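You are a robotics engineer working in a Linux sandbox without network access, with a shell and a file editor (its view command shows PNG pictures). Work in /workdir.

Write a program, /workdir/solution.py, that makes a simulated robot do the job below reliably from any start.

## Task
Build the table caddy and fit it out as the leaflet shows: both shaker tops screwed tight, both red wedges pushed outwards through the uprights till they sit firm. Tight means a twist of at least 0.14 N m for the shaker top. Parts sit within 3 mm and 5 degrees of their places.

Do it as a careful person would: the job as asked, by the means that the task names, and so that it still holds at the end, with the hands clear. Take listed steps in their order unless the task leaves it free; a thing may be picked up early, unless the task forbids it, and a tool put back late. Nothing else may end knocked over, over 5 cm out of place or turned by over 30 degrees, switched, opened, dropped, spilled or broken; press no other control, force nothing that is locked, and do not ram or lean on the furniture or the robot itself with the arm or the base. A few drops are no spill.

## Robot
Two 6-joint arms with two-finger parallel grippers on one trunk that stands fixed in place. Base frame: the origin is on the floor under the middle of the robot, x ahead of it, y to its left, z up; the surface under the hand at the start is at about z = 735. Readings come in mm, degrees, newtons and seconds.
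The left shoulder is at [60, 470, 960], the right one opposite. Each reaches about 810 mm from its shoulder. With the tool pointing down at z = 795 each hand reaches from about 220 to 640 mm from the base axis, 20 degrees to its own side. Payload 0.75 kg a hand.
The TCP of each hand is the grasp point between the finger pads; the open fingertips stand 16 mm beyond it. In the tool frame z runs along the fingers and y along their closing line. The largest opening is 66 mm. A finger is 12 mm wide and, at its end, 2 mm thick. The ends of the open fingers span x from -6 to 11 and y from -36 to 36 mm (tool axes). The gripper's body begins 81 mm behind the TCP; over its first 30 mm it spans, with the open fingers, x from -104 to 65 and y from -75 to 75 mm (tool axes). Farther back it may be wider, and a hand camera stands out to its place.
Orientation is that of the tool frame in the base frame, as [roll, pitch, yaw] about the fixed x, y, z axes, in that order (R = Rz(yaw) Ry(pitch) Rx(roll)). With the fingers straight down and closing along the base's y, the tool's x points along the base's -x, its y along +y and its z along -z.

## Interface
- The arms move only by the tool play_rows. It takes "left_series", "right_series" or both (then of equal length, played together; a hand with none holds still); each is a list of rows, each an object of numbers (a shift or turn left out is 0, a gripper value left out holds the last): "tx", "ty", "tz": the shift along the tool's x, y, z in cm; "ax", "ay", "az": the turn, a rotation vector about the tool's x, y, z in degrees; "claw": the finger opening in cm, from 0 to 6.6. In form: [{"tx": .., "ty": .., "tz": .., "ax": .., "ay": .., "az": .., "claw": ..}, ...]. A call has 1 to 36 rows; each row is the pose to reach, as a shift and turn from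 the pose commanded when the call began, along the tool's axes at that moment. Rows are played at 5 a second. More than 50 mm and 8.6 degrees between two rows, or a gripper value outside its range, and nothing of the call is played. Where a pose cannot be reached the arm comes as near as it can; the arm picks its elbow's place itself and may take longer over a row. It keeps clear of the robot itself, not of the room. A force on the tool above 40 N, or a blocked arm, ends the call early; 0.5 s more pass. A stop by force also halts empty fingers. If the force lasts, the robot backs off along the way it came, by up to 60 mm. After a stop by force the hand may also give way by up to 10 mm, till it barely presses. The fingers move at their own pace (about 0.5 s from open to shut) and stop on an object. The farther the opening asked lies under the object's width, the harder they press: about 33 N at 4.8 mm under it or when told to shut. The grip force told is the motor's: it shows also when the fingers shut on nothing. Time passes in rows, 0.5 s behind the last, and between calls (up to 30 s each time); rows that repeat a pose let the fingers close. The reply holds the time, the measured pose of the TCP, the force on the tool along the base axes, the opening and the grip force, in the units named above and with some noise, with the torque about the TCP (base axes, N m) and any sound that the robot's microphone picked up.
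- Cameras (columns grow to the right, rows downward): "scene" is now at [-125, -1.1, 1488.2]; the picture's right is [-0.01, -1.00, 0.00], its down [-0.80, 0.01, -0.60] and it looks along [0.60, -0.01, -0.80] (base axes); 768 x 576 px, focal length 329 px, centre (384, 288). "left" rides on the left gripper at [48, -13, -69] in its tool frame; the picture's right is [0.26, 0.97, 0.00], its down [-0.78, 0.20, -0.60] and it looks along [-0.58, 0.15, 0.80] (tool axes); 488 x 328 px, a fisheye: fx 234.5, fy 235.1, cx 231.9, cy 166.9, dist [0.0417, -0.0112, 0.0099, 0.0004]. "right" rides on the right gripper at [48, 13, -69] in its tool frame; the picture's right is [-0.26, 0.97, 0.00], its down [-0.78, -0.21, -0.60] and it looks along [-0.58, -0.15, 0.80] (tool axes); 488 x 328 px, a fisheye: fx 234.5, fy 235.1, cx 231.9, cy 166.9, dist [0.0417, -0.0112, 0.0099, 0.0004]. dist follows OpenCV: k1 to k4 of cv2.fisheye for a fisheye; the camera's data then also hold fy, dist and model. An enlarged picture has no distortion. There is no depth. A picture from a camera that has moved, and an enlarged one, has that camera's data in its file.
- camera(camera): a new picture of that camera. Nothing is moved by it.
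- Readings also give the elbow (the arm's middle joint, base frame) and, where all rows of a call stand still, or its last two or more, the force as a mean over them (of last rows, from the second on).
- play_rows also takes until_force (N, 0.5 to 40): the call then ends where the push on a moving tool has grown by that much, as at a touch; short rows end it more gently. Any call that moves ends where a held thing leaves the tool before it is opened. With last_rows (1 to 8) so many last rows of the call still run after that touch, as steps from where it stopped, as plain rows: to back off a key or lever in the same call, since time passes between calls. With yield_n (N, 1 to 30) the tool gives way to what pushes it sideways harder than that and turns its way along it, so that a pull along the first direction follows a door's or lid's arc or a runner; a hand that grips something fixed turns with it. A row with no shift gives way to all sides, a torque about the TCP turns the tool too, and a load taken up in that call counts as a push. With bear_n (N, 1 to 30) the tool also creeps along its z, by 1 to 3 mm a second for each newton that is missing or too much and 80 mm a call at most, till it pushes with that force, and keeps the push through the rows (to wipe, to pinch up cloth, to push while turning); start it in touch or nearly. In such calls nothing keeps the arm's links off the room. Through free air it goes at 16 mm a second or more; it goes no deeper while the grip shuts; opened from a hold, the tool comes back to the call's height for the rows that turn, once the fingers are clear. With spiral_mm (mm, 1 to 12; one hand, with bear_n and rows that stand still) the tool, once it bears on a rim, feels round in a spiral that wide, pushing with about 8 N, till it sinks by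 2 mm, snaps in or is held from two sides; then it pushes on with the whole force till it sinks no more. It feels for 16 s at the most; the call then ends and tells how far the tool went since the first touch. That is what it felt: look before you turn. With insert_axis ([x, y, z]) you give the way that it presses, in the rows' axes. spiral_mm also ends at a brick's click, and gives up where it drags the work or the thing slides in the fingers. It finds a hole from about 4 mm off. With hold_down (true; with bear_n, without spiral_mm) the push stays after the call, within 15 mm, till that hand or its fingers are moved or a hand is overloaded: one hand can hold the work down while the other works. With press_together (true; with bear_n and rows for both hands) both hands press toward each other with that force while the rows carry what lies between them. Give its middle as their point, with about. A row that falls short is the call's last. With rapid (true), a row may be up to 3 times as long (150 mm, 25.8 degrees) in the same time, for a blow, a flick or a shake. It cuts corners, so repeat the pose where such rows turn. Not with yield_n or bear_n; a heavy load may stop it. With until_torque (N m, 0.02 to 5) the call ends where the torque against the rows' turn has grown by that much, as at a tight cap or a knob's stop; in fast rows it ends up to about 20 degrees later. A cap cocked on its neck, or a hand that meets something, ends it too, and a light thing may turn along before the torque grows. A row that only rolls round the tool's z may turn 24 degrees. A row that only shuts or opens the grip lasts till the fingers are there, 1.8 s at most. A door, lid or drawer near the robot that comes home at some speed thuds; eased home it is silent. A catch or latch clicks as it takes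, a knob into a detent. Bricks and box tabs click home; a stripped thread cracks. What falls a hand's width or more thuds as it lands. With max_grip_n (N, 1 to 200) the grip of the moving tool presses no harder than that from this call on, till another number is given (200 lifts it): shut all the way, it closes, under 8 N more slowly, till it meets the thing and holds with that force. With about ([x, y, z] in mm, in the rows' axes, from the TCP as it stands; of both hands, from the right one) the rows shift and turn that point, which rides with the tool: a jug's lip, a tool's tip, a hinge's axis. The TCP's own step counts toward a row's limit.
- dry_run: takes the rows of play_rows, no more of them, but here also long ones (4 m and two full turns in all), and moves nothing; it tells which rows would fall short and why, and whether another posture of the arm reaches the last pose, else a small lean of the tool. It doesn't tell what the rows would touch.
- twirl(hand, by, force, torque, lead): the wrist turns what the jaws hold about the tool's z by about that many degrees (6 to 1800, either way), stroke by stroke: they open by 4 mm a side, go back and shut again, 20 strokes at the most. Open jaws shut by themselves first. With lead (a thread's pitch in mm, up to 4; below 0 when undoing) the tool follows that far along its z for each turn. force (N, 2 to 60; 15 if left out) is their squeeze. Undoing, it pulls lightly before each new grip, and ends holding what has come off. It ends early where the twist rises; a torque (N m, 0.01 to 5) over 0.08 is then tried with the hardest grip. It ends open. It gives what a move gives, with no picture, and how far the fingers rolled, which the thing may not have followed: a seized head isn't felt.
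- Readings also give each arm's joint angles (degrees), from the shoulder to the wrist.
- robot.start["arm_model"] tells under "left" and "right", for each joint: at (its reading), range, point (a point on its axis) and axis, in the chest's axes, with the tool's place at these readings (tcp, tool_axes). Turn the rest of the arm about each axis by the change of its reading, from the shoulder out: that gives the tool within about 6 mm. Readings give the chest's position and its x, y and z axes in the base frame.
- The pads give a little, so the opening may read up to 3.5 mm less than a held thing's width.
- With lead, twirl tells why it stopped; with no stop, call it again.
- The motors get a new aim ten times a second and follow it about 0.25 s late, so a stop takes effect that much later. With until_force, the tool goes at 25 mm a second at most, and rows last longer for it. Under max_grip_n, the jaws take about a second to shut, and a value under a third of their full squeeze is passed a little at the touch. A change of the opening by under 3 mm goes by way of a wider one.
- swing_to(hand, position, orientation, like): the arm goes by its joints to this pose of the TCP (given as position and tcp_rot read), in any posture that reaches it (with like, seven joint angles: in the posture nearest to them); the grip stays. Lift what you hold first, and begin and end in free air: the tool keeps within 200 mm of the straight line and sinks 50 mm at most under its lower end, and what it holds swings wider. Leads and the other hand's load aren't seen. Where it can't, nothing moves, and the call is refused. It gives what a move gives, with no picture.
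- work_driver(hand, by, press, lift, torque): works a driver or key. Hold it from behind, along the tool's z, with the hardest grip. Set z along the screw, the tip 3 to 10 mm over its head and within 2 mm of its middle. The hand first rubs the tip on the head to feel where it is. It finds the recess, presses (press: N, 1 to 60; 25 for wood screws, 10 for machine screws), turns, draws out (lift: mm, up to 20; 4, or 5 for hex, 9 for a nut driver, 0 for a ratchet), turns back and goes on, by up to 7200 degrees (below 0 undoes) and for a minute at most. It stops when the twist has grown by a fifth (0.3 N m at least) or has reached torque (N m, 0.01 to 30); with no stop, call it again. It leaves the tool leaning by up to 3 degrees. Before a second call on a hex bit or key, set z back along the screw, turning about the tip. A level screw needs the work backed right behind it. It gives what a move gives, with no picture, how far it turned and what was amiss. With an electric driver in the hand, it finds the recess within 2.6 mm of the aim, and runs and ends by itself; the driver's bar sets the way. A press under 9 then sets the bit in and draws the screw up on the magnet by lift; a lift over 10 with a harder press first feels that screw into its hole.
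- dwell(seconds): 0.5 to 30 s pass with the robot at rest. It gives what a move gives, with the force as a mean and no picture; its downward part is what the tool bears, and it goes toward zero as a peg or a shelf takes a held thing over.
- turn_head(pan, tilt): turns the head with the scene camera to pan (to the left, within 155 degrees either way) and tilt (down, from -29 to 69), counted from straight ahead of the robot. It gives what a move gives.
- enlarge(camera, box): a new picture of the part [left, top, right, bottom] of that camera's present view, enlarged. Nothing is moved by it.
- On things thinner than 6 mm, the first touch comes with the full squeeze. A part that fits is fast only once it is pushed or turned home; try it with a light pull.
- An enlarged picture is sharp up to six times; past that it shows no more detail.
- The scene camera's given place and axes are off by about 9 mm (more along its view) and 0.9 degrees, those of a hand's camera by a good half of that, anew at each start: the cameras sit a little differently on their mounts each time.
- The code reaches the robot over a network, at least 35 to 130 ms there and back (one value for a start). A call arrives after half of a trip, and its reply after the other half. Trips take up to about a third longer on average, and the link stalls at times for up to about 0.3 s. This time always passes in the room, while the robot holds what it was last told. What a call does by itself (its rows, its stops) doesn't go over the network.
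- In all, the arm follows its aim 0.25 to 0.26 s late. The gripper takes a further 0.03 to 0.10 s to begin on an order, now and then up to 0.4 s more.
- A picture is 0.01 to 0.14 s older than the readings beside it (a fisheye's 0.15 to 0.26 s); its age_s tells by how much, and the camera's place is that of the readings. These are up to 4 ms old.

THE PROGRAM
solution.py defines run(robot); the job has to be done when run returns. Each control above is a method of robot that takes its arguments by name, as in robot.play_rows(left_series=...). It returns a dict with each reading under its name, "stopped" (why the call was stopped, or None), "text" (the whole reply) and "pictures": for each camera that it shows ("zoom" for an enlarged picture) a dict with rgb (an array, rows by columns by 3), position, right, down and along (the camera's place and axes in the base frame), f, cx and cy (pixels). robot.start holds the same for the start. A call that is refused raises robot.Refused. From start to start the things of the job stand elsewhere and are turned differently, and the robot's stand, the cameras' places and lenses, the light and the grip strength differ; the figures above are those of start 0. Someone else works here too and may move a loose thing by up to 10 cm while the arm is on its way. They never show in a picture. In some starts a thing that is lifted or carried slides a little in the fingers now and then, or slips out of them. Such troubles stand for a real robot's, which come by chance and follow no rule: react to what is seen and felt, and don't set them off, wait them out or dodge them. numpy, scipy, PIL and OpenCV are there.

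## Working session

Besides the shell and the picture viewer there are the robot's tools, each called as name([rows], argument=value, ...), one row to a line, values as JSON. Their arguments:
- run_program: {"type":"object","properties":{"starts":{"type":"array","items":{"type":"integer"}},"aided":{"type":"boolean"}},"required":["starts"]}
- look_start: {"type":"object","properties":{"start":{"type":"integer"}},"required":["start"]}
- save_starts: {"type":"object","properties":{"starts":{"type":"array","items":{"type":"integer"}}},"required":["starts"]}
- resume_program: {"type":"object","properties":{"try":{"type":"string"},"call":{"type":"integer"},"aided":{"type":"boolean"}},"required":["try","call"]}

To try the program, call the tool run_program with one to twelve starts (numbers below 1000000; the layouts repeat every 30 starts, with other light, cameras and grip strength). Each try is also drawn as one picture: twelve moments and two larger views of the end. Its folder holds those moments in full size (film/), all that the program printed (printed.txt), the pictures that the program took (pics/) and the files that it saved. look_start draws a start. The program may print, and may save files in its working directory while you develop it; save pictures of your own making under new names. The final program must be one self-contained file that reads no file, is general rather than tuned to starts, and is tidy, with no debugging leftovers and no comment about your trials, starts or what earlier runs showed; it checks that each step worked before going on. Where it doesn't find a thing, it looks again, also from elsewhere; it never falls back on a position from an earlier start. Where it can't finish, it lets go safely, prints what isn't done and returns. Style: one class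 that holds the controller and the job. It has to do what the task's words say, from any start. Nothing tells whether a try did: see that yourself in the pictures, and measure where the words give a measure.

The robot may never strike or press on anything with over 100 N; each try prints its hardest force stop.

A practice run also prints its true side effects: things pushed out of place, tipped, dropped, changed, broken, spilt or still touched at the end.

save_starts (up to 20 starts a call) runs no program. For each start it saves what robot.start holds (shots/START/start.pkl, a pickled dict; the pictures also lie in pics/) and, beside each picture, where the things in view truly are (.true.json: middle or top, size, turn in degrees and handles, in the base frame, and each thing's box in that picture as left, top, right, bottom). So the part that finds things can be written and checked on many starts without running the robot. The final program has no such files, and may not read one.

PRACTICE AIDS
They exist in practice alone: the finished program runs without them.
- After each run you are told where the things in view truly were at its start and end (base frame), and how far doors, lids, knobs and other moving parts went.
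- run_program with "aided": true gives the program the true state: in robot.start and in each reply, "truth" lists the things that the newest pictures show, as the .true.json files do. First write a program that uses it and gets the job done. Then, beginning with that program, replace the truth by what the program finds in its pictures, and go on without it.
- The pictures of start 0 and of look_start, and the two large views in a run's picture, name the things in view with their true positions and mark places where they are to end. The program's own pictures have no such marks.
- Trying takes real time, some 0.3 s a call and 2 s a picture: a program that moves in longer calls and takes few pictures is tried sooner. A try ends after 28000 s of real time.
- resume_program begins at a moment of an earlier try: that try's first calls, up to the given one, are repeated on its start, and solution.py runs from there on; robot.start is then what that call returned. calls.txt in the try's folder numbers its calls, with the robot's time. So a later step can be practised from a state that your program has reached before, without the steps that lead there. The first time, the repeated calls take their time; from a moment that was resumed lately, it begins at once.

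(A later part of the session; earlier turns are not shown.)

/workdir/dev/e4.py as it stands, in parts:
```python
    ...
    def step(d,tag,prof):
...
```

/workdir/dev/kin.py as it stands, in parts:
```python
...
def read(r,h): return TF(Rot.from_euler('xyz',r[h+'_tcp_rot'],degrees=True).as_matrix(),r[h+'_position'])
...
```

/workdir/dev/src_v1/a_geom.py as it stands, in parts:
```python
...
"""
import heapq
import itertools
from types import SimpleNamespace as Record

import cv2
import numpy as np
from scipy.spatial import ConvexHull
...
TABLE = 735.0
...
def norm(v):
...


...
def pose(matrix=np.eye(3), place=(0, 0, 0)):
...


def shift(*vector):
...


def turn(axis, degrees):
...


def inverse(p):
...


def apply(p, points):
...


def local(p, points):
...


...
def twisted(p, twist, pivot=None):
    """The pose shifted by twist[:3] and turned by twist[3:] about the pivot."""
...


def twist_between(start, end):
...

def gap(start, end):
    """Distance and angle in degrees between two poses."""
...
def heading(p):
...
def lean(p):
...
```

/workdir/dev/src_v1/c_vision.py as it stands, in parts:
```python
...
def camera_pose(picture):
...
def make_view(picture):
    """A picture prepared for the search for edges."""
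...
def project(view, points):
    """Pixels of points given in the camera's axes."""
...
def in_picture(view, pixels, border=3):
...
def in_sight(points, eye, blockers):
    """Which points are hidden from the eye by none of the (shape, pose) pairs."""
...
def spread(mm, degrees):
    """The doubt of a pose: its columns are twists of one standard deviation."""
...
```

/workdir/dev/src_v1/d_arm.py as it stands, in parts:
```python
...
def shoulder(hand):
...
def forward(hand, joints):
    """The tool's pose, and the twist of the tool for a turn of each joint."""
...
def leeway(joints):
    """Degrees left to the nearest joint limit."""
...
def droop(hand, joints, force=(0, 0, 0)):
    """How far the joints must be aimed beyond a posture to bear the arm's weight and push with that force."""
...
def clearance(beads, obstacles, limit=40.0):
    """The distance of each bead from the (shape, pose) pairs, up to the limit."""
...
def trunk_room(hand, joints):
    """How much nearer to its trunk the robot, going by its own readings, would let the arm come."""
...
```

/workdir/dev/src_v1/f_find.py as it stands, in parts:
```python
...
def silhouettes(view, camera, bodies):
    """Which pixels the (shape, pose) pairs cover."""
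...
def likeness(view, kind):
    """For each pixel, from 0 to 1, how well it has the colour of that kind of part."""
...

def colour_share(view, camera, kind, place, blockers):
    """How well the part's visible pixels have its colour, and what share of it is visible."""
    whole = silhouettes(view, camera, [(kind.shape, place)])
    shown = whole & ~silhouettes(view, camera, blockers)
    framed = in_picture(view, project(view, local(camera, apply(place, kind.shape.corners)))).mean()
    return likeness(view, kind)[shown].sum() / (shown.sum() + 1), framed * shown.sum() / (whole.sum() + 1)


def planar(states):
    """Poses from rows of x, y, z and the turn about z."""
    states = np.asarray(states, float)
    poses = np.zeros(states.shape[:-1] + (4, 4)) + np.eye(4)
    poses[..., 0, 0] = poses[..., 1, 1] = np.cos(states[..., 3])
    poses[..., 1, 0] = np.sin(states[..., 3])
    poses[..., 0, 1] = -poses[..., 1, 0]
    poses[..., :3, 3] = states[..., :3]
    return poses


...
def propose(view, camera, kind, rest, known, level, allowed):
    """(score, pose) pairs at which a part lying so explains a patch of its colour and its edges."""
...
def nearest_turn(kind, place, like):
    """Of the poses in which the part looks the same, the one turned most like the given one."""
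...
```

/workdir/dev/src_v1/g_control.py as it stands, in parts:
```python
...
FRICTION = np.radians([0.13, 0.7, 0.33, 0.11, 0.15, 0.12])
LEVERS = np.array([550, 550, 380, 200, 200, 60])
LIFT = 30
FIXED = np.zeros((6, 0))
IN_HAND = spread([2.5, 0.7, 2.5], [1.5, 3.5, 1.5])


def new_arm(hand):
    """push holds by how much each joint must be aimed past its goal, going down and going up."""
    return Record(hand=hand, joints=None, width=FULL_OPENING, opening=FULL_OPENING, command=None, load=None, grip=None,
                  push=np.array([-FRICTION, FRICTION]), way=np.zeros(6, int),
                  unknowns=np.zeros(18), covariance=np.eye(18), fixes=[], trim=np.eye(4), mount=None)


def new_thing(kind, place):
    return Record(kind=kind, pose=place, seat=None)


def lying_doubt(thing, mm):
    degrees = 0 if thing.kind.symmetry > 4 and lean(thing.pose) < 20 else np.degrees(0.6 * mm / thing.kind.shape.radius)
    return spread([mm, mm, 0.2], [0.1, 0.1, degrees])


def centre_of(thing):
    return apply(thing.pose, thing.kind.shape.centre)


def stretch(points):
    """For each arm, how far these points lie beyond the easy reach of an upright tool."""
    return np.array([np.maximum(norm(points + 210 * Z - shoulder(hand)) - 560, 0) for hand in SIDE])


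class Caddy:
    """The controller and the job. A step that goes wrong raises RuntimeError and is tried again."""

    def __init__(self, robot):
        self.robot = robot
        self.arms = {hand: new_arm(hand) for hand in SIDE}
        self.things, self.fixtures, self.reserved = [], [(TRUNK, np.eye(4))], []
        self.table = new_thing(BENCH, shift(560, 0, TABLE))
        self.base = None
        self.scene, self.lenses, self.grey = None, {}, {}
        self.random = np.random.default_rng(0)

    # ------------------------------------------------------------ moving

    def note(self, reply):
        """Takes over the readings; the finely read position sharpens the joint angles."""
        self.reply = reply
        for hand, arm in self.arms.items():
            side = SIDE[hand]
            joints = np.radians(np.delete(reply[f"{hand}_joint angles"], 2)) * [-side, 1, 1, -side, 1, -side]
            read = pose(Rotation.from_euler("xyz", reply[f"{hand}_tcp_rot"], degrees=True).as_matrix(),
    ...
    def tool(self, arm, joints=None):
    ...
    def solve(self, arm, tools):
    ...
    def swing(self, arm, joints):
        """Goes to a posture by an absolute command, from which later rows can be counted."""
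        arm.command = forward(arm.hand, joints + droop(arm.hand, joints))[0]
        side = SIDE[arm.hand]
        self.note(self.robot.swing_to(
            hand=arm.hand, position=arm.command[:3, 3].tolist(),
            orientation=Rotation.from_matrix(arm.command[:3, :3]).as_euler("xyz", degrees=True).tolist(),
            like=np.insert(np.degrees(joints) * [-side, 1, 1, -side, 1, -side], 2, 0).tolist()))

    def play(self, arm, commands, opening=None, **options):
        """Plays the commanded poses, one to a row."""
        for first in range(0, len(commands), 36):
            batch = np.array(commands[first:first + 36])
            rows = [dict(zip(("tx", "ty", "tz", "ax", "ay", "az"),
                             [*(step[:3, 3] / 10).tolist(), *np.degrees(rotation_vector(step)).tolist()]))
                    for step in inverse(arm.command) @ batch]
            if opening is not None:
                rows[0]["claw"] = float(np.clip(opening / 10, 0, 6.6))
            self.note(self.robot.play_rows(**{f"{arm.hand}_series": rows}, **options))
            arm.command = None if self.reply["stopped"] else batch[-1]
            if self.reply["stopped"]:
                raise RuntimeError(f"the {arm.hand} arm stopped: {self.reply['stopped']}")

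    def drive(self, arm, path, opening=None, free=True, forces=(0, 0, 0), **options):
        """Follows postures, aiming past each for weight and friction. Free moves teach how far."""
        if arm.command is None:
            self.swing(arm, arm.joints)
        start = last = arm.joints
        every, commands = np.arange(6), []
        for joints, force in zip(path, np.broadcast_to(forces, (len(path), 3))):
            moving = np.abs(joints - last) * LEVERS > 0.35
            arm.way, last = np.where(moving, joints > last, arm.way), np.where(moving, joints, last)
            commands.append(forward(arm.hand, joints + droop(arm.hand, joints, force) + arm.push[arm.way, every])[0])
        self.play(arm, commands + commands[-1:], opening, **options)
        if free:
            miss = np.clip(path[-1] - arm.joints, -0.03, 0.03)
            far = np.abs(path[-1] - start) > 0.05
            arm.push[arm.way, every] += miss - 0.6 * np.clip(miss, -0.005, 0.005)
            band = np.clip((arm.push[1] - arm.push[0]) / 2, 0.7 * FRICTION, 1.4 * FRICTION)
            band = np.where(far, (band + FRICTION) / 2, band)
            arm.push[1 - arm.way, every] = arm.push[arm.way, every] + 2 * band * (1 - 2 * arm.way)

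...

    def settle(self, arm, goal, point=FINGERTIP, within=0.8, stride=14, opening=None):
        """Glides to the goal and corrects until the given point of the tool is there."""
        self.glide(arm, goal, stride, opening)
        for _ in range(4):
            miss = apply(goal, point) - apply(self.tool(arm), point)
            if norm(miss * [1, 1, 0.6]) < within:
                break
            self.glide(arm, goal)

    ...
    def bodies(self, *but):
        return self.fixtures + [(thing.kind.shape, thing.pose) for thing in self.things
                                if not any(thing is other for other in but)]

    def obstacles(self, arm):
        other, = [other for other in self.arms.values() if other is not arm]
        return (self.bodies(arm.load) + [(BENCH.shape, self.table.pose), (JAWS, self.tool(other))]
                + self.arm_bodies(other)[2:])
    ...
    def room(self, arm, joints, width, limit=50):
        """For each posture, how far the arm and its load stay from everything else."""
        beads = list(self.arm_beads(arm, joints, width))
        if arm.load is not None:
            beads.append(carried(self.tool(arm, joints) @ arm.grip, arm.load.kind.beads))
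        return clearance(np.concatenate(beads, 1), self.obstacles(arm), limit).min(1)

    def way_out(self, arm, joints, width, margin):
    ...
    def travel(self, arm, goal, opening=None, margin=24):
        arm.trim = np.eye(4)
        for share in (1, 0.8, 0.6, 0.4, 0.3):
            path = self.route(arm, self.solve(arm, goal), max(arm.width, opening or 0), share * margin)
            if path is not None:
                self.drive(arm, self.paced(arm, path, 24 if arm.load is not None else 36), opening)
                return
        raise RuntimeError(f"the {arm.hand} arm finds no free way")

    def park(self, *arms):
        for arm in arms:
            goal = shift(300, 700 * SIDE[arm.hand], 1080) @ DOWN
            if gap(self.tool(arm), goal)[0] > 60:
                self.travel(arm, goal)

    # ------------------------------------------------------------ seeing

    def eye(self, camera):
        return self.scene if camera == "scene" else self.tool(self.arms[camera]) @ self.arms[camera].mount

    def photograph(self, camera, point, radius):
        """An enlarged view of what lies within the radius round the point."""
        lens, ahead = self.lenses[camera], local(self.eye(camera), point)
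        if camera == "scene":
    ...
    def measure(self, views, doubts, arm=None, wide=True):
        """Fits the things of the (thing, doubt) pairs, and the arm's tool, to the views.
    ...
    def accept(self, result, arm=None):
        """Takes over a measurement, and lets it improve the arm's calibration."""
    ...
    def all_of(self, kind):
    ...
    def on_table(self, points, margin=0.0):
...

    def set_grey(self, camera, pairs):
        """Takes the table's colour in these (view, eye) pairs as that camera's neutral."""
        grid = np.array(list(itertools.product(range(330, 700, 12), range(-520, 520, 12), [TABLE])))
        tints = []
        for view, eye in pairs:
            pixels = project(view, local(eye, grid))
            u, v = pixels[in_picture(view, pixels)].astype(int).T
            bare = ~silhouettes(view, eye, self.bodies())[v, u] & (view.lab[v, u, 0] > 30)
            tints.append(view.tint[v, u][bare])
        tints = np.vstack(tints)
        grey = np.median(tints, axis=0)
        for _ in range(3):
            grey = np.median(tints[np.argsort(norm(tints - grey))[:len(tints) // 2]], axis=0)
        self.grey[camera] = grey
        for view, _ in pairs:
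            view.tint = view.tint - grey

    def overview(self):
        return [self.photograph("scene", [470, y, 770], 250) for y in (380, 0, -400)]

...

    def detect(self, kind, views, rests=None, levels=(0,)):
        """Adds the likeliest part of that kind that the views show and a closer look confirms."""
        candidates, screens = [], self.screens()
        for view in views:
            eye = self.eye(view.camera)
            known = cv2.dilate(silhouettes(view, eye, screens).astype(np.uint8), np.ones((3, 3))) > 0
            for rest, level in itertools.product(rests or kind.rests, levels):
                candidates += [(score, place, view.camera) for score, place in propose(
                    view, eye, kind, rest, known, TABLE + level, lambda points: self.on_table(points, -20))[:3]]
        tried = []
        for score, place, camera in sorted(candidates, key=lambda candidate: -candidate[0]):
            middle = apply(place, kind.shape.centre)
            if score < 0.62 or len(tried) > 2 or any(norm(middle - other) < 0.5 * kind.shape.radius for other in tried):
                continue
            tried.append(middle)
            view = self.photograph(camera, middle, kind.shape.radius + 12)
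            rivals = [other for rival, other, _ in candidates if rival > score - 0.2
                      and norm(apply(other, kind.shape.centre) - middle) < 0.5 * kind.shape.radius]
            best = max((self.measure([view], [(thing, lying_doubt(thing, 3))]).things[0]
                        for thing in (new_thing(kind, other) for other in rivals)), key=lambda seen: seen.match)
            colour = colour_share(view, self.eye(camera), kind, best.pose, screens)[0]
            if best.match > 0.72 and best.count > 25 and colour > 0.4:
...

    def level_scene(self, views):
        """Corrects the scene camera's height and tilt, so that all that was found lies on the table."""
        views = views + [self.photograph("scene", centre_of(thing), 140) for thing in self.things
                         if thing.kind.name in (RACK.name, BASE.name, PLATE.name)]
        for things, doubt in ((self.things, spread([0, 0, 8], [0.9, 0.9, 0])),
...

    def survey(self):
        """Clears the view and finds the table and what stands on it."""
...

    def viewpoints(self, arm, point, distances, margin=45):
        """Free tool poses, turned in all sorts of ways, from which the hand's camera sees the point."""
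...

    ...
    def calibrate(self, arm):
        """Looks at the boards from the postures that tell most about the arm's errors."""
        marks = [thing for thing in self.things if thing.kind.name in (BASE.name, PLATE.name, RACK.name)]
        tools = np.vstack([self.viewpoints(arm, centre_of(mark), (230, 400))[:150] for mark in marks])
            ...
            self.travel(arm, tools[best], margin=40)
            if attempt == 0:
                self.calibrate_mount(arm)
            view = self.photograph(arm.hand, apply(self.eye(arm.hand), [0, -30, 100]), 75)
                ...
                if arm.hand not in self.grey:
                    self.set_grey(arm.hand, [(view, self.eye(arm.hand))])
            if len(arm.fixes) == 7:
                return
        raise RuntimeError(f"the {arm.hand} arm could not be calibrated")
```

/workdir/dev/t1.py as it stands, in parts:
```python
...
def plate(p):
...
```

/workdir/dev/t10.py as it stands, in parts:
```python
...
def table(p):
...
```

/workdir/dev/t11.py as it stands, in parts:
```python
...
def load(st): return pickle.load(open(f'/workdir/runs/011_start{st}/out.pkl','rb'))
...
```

```bash
cd /workdir && python3 --version && python3 - <<'E'
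s=open('src/a_geom.py').read()
s=s.replace('''import heapq
import itertools
from types''','''import heapq
import itertools
from collections import Counter
from contextlib import suppress
from functools import partial
from types''')
open('src/a_geom.py','w').write(s)

s=open('src/g_control.py').read()
i=s.index("    # ------------------------------------------------------------ seeing")
ctl,see=s[:i].rstrip('\n')+'\n','\n'+s[i:]
a=ctl.index("def new_arm"); b=ctl.index("    # ------------------------------------------------------------ moving")
ctl=ctl[:a]+'''def new_arm(hand):
    """push holds by how much each joint must be aimed past its goal, going down and going up."""
    return Record(hand=hand, joints=None, width=FULL_OPENING, command=None, plan=None, load=None, grip=None,
                  push=np.array([-FRICTION, FRICTION]), way=np.zeros(6, int),
                  unknowns=np.zeros(18), covariance=np.eye(18), fixes=[], trim=np.eye(4), mount=None)


def new_thing(kind, place=None):
    """A part that is built in has a step and a seat on the base; fast tells that it is screwed or wedged."""
    return Record(identity=object(), kind=kind, pose=place, step=None, seat=None, fast=False)


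def loose_doubt(thing, mm):
    """The doubt of a part's pose; one that lies flat on the table can only slide and turn."""
    kind = thing.kind
    degrees = np.degrees(0.6 * mm / kind.shape.radius)
    spin = 0 if kind.symmetry > 4 and abs(thing.pose[2, 2]) > 0.9 else degrees
    if any(norm((thing.pose[2] - rest[2] - [0, 0, 0, TABLE]) * [50, 50, 50, 1]) < 2.5 for rest in kind.rests):
        return spread([mm, mm, 0.2], [0.1, 0.1, spin])
    return spread([mm, mm, mm / 2], [degrees / 2, degrees / 2, spin])


def centre_of(thing):
    return apply(thing.pose, thing.kind.shape.centre)


def stretch(points):
    """For each arm, how far these points lie beyond the easy reach of an upright tool."""
    return np.array([np.maximum(norm(points + 210 * Z - shoulder(hand)) - 560, 0) for hand in SIDE])


class Caddy:
    """The controller and the job. A step that goes wrong raises RuntimeError and is tried again."""

    def __init__(self, robot):
        self.robot, self.troubles = robot, (RuntimeError, robot.Refused)
        self.arms = {hand: new_arm(hand) for hand in SIDE}
        self.table, self.base = new_thing(BENCH, shift(560, 0, TABLE)), new_thing(BASE)
        self.things, self.missing = [], [self.base] + [new_thing(step.kind) for step in STEPS]
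        self.fixtures, self.reserved = [(TRUNK, np.eye(4))], []
        self.scene, self.lenses, self.grey = None, {}, {}
        self.surveyed = self.base_near = self.inspected = False
        self.tries = Counter()
        self.random = np.random.default_rng(0)
        self.note(robot.start)

'''+ctl[b:]
ctl=ctl.replace("LIFT = 30\n","LIFT = 30\nPARKING = {hand: shift(300, 700 * side, 1080) @ DOWN for hand, side in SIDE.items()}\n")
ctl=ctl.replace('''        arm.command = forward(arm.hand, joints + droop(arm.hand, joints))[0]
        side = SIDE[arm.hand]
        self.note(self.robot.swing_to(
            hand=arm.hand, position=arm.command[:3, 3].tolist(),
            orientation=Rotation.from_matrix(arm.command[:3, :3]).as_euler("xyz", degrees=True).tolist(),
            like=np.insert(np.degrees(joints) * [-side, 1, 1, -side, 1, -side], 2, 0).tolist()))
''','''        arm.command = forward(arm.hand, joints + droop(arm.hand, joints))[0]
        side = SIDE[arm.hand]
        self.note(self.robot.swing_to(
            hand=arm.hand, position=arm.command[:3, 3].tolist(),
            orientation=Rotation.from_matrix(arm.command[:3, :3]).as_euler("xyz", degrees=True).tolist(),
            like=np.insert(np.degrees(joints) * [-side, 1, 1, -side, 1, -side], 2, 0).tolist()))

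    def take_command(self, arm):
        """After a call that ended early the commanded pose is unknown, so it is set anew."""
        if arm.command is None:
            with suppress(self.robot.Refused):
                self.swing(arm, arm.joints)
''')
ctl=ctl.replace('''        if arm.command is None:
            self.swing(arm, arm.joints)
        start''','''        self.take_command(arm)
        start''').replace('''        if arm.command is None:
            self.swing(arm, arm.joints)
        self.play''','''        self.take_command(arm)
        self.play''')
ctl=ctl.replace("opening=None, **options):","opening=None):").replace('rows}, **options))','rows}))').replace("forces=(0, 0, 0), **options):","forces=(0, 0, 0)):").replace("commands[-1:], opening, **options)","commands[-1:], opening)")
ctl=ctl.replace('''            arm.command = None if self.reply["stopped"] else batch[-1]
            if self.reply["stopped"]:
                raise RuntimeError(f"the {arm.hand} arm stopped: {self.reply['stopped']}")
''','''            arm.command = batch[-1]
            if self.reply["stopped"] or "out of reach" in self.reply["text"]:
                arm.command = None
                raise RuntimeError(f"the {arm.hand} arm stopped: {self.reply['stopped'] or 'out of reach'}")
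''')
ctl=ctl.replace('''        return clearance(np.concatenate(beads, 1), self.obstacles(arm), limit).min(1)
''','''        room = clearance(np.concatenate(beads, 1), self.obstacles(arm), limit).min(1)
        return np.minimum(room, 3 * trunk_room(arm.hand, joints))
''')
ctl=ctl.replace('''        return self.fixtures + [(thing.kind.shape, thing.pose) for thing in self.things
                                if not any(thing is other for other in but)]

    def obstacles(self, arm):
        other, = [other for other in self.arms.values() if other is not arm]
''','''        return self.fixtures + [(thing.kind.shape, thing.pose) for thing in self.things if thing not in but]

    def other(self, arm):
        return next(other for other in self.arms.values() if other is not arm)

    def obstacles(self, arm):
        other = self.other(arm)
''')
ctl=ctl.replace('''        arm.trim = np.eye(4)
        for share''','''        arm.trim = np.eye(4)
        if leeway(self.solve(arm, goal)) < -5:
            raise RuntimeError(f"the {arm.hand} arm's goal is out of reach")
        for share''')
ctl=ctl.replace('''            goal = shift(300, 700 * SIDE[arm.hand], 1080) @ DOWN
            if gap(self.tool(arm), goal)[0] > 60:
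                self.travel(arm, goal)''','''            if gap(self.tool(arm), PARKING[arm.hand])[0] > 60:
                self.travel(arm, PARKING[arm.hand])''')
open('src/g_control.py','w').write(ctl)

a=see.index("    def detect("); b=see.index("    def level_scene")
see=see[:a]+'''    def bears(self, points, level):
        """Which of the points have something under them at that height over the table."""
        feet = np.c_[points[:, :2], np.full(len(points), TABLE + level), np.zeros(len(points))]
        return self.on_table(points, -20) & ((level == 0) | (np.abs(clearance(feet, self.bodies())) < 3))

    def detect(self, thing, views, rests, levels=(0,), least=0.62):
        """Takes for the missing part the likeliest one that the views show and a closer look confirms."""
        kind, candidates, screens = thing.kind, [], self.screens()
        for view in views:
            eye = self.eye(view.camera)
            known = cv2.dilate(silhouettes(view, eye, screens).astype(np.uint8), np.ones((3, 3))) > 0
            for rest, level in itertools.product(rests, (16, 0) if kind is PLATE else levels):
                allowed = partial(self.bears, level=0 if kind is PLATE else level)
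                candidates += [(score, place, view.camera) for score, place in
                               propose(view, eye, kind, rest, known, TABLE + level, allowed)[:3]]
        tried = []
        for score, place, camera in sorted(candidates, key=lambda candidate: -candidate[0]):
            middle = apply(place, kind.shape.centre)
            if score < least or len(tried) > 2 or any(norm(middle - other) < 0.5 * kind.shape.radius for other in tried):
                continue
            tried.append(middle)
            view = self.photograph(camera, middle, kind.shape.radius + 12)
            rivals = [new_thing(kind, other) for rival, other, _ in candidates if rival > score - 0.2
                      and norm(apply(other, kind.shape.centre) - middle) < 0.5 * kind.shape.radius]
            best = max((self.measure([view], [(rival, loose_doubt(rival, 3))]).things[0] for rival in rivals),
                       key=lambda seen: seen.match)
            colour = colour_share(view, self.eye(camera), kind, best.pose, screens)
            if best.match > 0.72 and best.count > 25 and colour > 0.4:
                self.found(thing, best.pose)
                return True
        return False

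    def found(self, thing, place):
        thing.pose = place if thing.pose is None else nearest_turn(thing.kind, place, thing.pose)
        self.missing = [other for other in self.missing if other is not thing]
        self.things.append(thing)

    def lose(self, thing):
        self.things.remove(thing)
        self.missing.append(thing)
        thing.step, thing.seat, thing.fast = None, None, False

'''+see[b:]
see=see.replace("if thing.kind.name in (RACK.name, BASE.name, PLATE.name)]","if thing.kind in (RACK, BASE, PLATE)]").replace("if thing.kind.name in (BASE.name, PLATE.name, RACK.name)]","if thing.kind in (BASE, PLATE, RACK)]")
a=see.index("    def survey("); b=see.index("    def viewpoints")
see=see[:a]+'''    def gather(self, views, kinds):
        """Finds the missing parts of these kinds that stand the right way up, the plainest first."""
        for least, kind in itertools.product((0.8, 0.62), kinds):
            for thing in [thing for thing in self.missing if thing.kind is kind]:
                if not self.detect(thing, views, kind.rests[:1], least=least):
                    break

    def survey(self):
        """Clears the view and finds the table and what stands on it."""
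        for hand, arm in self.arms.items():
            picture = self.robot.camera(camera=hand)["pictures"][hand]
            self.lenses[hand] = make_view(picture)
            arm.mount = inverse(forward(hand, arm.joints)[0]) @ camera_pose(picture)
        for arm in self.arms.values():
            self.swing(arm, self.solve(arm, PARKING[arm.hand]))
        rack = new_thing(RACK)
        for pan, tilt in ((0, 48), (-12, 52), (10, 44)):
            self.robot.turn_head(pan=pan, tilt=tilt)
            picture = self.robot.camera(camera="scene")["pictures"]["scene"]
            self.lenses["scene"], self.scene = make_view(picture), camera_pose(picture)
            views = self.overview()
            self.set_grey("scene", views)
            if self.detect(rack, views, RACK.rests):
                break
        else:
            raise RuntimeError("the rack of the uprights is not in sight")
        rack.pose = nearest_turn(RACK, rack.pose, turn(Z, -90))
        self.table.pose = rack.pose @ turn(Z, 90) @ shift(40, 250, 0)
        for thing, socket in zip([thing for thing in self.missing if thing.kind is UPRIGHT], RACK_SOCKETS):
            self.found(thing, rack.pose @ socket)
        self.gather(views, (HOLDER, PLATE, BASE))
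        self.level_scene(views)
        self.gather(views, (HOLDER, PLATE, BASE, BAR, SHAKER, POT, TOP, WEDGE))
        self.fixtures.append((BACK_OF_TABLE, self.table.pose))
        self.fixtures += [(BATTENS, plate.pose) for plate in self.all_of(PLATE) if plate.pose[2, 3] > TABLE + 8]
        self.surveyed = True

'''+see[b:]
a=see.index("    def set_grey("); b=see.index("    def overview")
see=see[:a]+'''    def set_grey(self, camera, views):
        """Takes the table's colour in these views as that camera's neutral."""
        grid = np.array(list(itertools.product(range(330, 700, 12), range(-520, 520, 12), [TABLE])))
        eye, tints = self.eye(camera), []
        for view in views:
            pixels = project(view, local(eye, grid))
            u, v = pixels[in_picture(view, pixels)].astype(int).T
            bare = ~silhouettes(view, eye, self.bodies())[v, u] & (view.lab[v, u, 0] > 30)
            tints.append(view.tint[v, u][bare])
        tints = np.vstack(tints)
        grey = np.median(tints, axis=0)
        for _ in range(3):
            grey = np.median(tints[np.argsort(norm(tints - grey))[:len(tints) // 2]], axis=0)
        self.grey[camera] = self.grey.get(camera, 0) + grey
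        for view in views:
            view.tint = view.tint - grey

'''+see[b:]
see=see.replace("self.set_grey(arm.hand, [(view, self.eye(arm.hand))])","self.set_grey(arm.hand, [view])")
see=see.replace('''            if len(arm.fixes) == 7:
                return
''','''            if len(arm.fixes) == FIXES:
                self.park(arm)
                return
''').replace("            if attempt == 0:\n","            if attempt == 0 and not arm.fixes:\n")
see+='''
    # ------------------------------------------------------------ keeping track

    def views_of(self, point, radius, arm=None):
        return [self.photograph(camera, point, radius) for camera in ["scene"] + ([arm.hand] if arm else [])]

    def caddy_doubts(self, near):
        """Doubts for the rest of the caddy, if a thing is near it. Its parts are expected near their seats."""
        if self.base in self.missing or norm((centre_of(near) - self.base.pose[:3, 3])[:2]) > 160:
            return []
        self.base.pose = shift(*self.base.pose[:2, 3], TABLE) @ turn(Z, heading(self.base.pose))
        seated = [thing for thing in self.things if thing.seat is not None and thing is not near]
        for thing in seated:
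            thing.pose = twisted(thing.pose, twist_between(thing.pose, self.base.pose @ thing.seat) * SEAT_PULL)
        return ([(self.base, loose_doubt(self.base, 1.5))] * (near is not self.base)
                + [(thing, spread([0.6, 0.6, 0.25], 0.4)) for thing in seated])

    def sight(self, thing, arm=None, mm=3.0):
        """Measures a standing part anew; tells whether it is still about where it was."""
        views = self.views_of(centre_of(thing), thing.kind.shape.radius + (45 if arm else 15), arm)
        for doubt in (mm, 3 * mm):
            result = self.measure(views, [(thing, loose_doubt(thing, doubt)), *self.caddy_doubts(thing)], arm)
            if result.things[0].match > 0.7 and result.things[0].count > 20:
                self.accept(result, arm)
                return True
        return False

    def sight_load(self, arm):
        """Measures how the held part sits in the fingers, in which it may have slid."""
        views = self.views_of(centre_of(arm.load), arm.load.kind.shape.radius + 50, arm)
        doubt = np.kron(np.eye(2), self.tool(arm)[:3, :3]) @ IN_HAND
        others, results = self.caddy_doubts(arm.load), []
        for wider in (1, 3, 7):
            results.append(self.measure(views, [(arm.load, doubt * wider ** SLIDING), *others], arm))
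            if results[-1].things[0].match > 0.8:
                break
        result = max(results, key=lambda result: result.things[0].match)
        if result.things[0].match < 0.62:
            raise RuntimeError(f"the {arm.load.kind.name} is not seen in the fingers")
        self.accept(result, arm)

    def review(self):
        """Checks that the loose parts are still where they were, and looks for those that are not."""
        views = self.overview()
        for thing in [thing for thing in self.things if thing.seat is None and thing.kind is not RACK]:
            seen = self.measure(views, [(thing, loose_doubt(thing, 1))], wide=False).things[0]
            if seen.count > 20 and seen.match < 0.6:
                self.park(*self.arms.values())
                if not self.sight(thing):
                    self.lose(thing)
        if self.missing:
            self.park(*self.arms.values())
            views = self.overview()
        for thing in sorted(self.missing, key=lambda thing: -thing.kind.shape.radius):
            if not self.detect(thing, views, thing.kind.rests[:1]) and thing.pose is not None:
                self.find(thing, views)

    def guess(self, thing):
        """Looks for a missing part straight under where it was last, where it may hang or lean."""
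        view = self.photograph("scene", centre_of(thing) - 40 * Z, thing.kind.shape.radius + 70)
        lowest = apply(thing.pose, thing.kind.shape.corners)[:, 2].min()
        guesses = [new_thing(thing.kind, shift(0, 0, -fall) @ thing.pose) for fall in np.arange(0, lowest - TABLE + 12, 12)]
        best = max((self.measure([view], [(guess, loose_doubt(guess, 8))]).things[0] for guess in guesses),
                   key=lambda seen: seen.match * min(seen.count, 40))
        if best.match > 0.8 and best.count > 25 and colour_share(view, self.scene, thing.kind, best.pose, self.screens()) > 0.4:
            self.found(thing, best.pose)
        return thing not in self.missing

    def find(self, thing, views):
        """Looks for a missing part however it lies, and then with the hands where the head can't see."""
        if self.detect(thing, views, thing.kind.rests, LEVELS) or thing.pose is not None and self.guess(thing):
            return
        grid = apply(self.table.pose, list(itertools.product(range(-345, 150, 30), range(-630, 640, 30), [12])))
        grid = grid[clearance(np.c_[grid, np.zeros(len(grid))], self.bodies()) > 5]
        odds = 0.1 + ~in_sight(grid, self.scene[:3, 3], self.bodies())
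        if thing.pose is not None:
            odds *= 1 + 8 * np.exp(-(norm(grid - centre_of(thing)) / 200) ** 2)
        near = norm(grid[:, None] - grid) < 90
        for _ in range(8):
            best = np.argmax(near @ odds)
            arm = self.arms["left" if grid[best, 1] > 0 else "right"]
            self.park(self.other(arm))
            tools = self.viewpoints(arm, grid[best], (220, 380))[:40]
            shown = [near[best] & in_sight(grid, (tool @ arm.mount)[:3, 3], self.bodies()) for tool in tools]
            odds[near[best]] *= 0.4
            if shown:
                choice = np.argmax(np.dot(shown, odds))
                odds[shown[choice]] *= 0.2
                self.travel(arm, tools[choice], FULL_OPENING, 40)
                if self.detect(thing, [self.photograph(arm.hand, grid[best], 140)], thing.kind.rests, LEVELS):
                    return
        raise RuntimeError(f"a {thing.kind.name} is not to be found")
'''
open('src/h_see.py','w').write(see)
s=open('src/g_control.py').read()
s=s.replace("IN_HAND = spread([2.5, 0.7, 2.5], [1.5, 3.5, 1.5])\n","IN_HAND = spread([2.5, 0.7, 2.5], [1.5, 3.5, 1.5])\nSLIDING = np.array([0.6, 0, 0.6, 0.3, 1, 0.3])\nSEAT_PULL = np.array([0.2, 0.2, 0.6, 0.5, 0.5, 0.1])\nLEVELS = (0, 16, 54)\nFIXES = 7\n")
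open('src/g_control.py','w').write(s)
s=open('src/f_find.py').read()
a=s.index("def colour_share"); b=s.index("def planar")
s=s[:a]+'''def colour_share(view, camera, kind, place, blockers):
    """How well the part's visible pixels have its colour."""
    shown = silhouettes(view, camera, [(kind.shape, place)])
    shown &= ~silhouettes(view, camera, [(shape, other) for shape, other in blockers if apply(other, shape.corners)[:, 2].max()
                                         > apply(place, kind.shape.centre)[2]])
    return likeness(view, kind)[shown].sum() / (shown.sum() + 1)


'''+s[b:]
open('src/f_find.py','w').write(s)
E
mv src/h_handle.py src/i_handle.py
```

```text
Python 3.13.15
```

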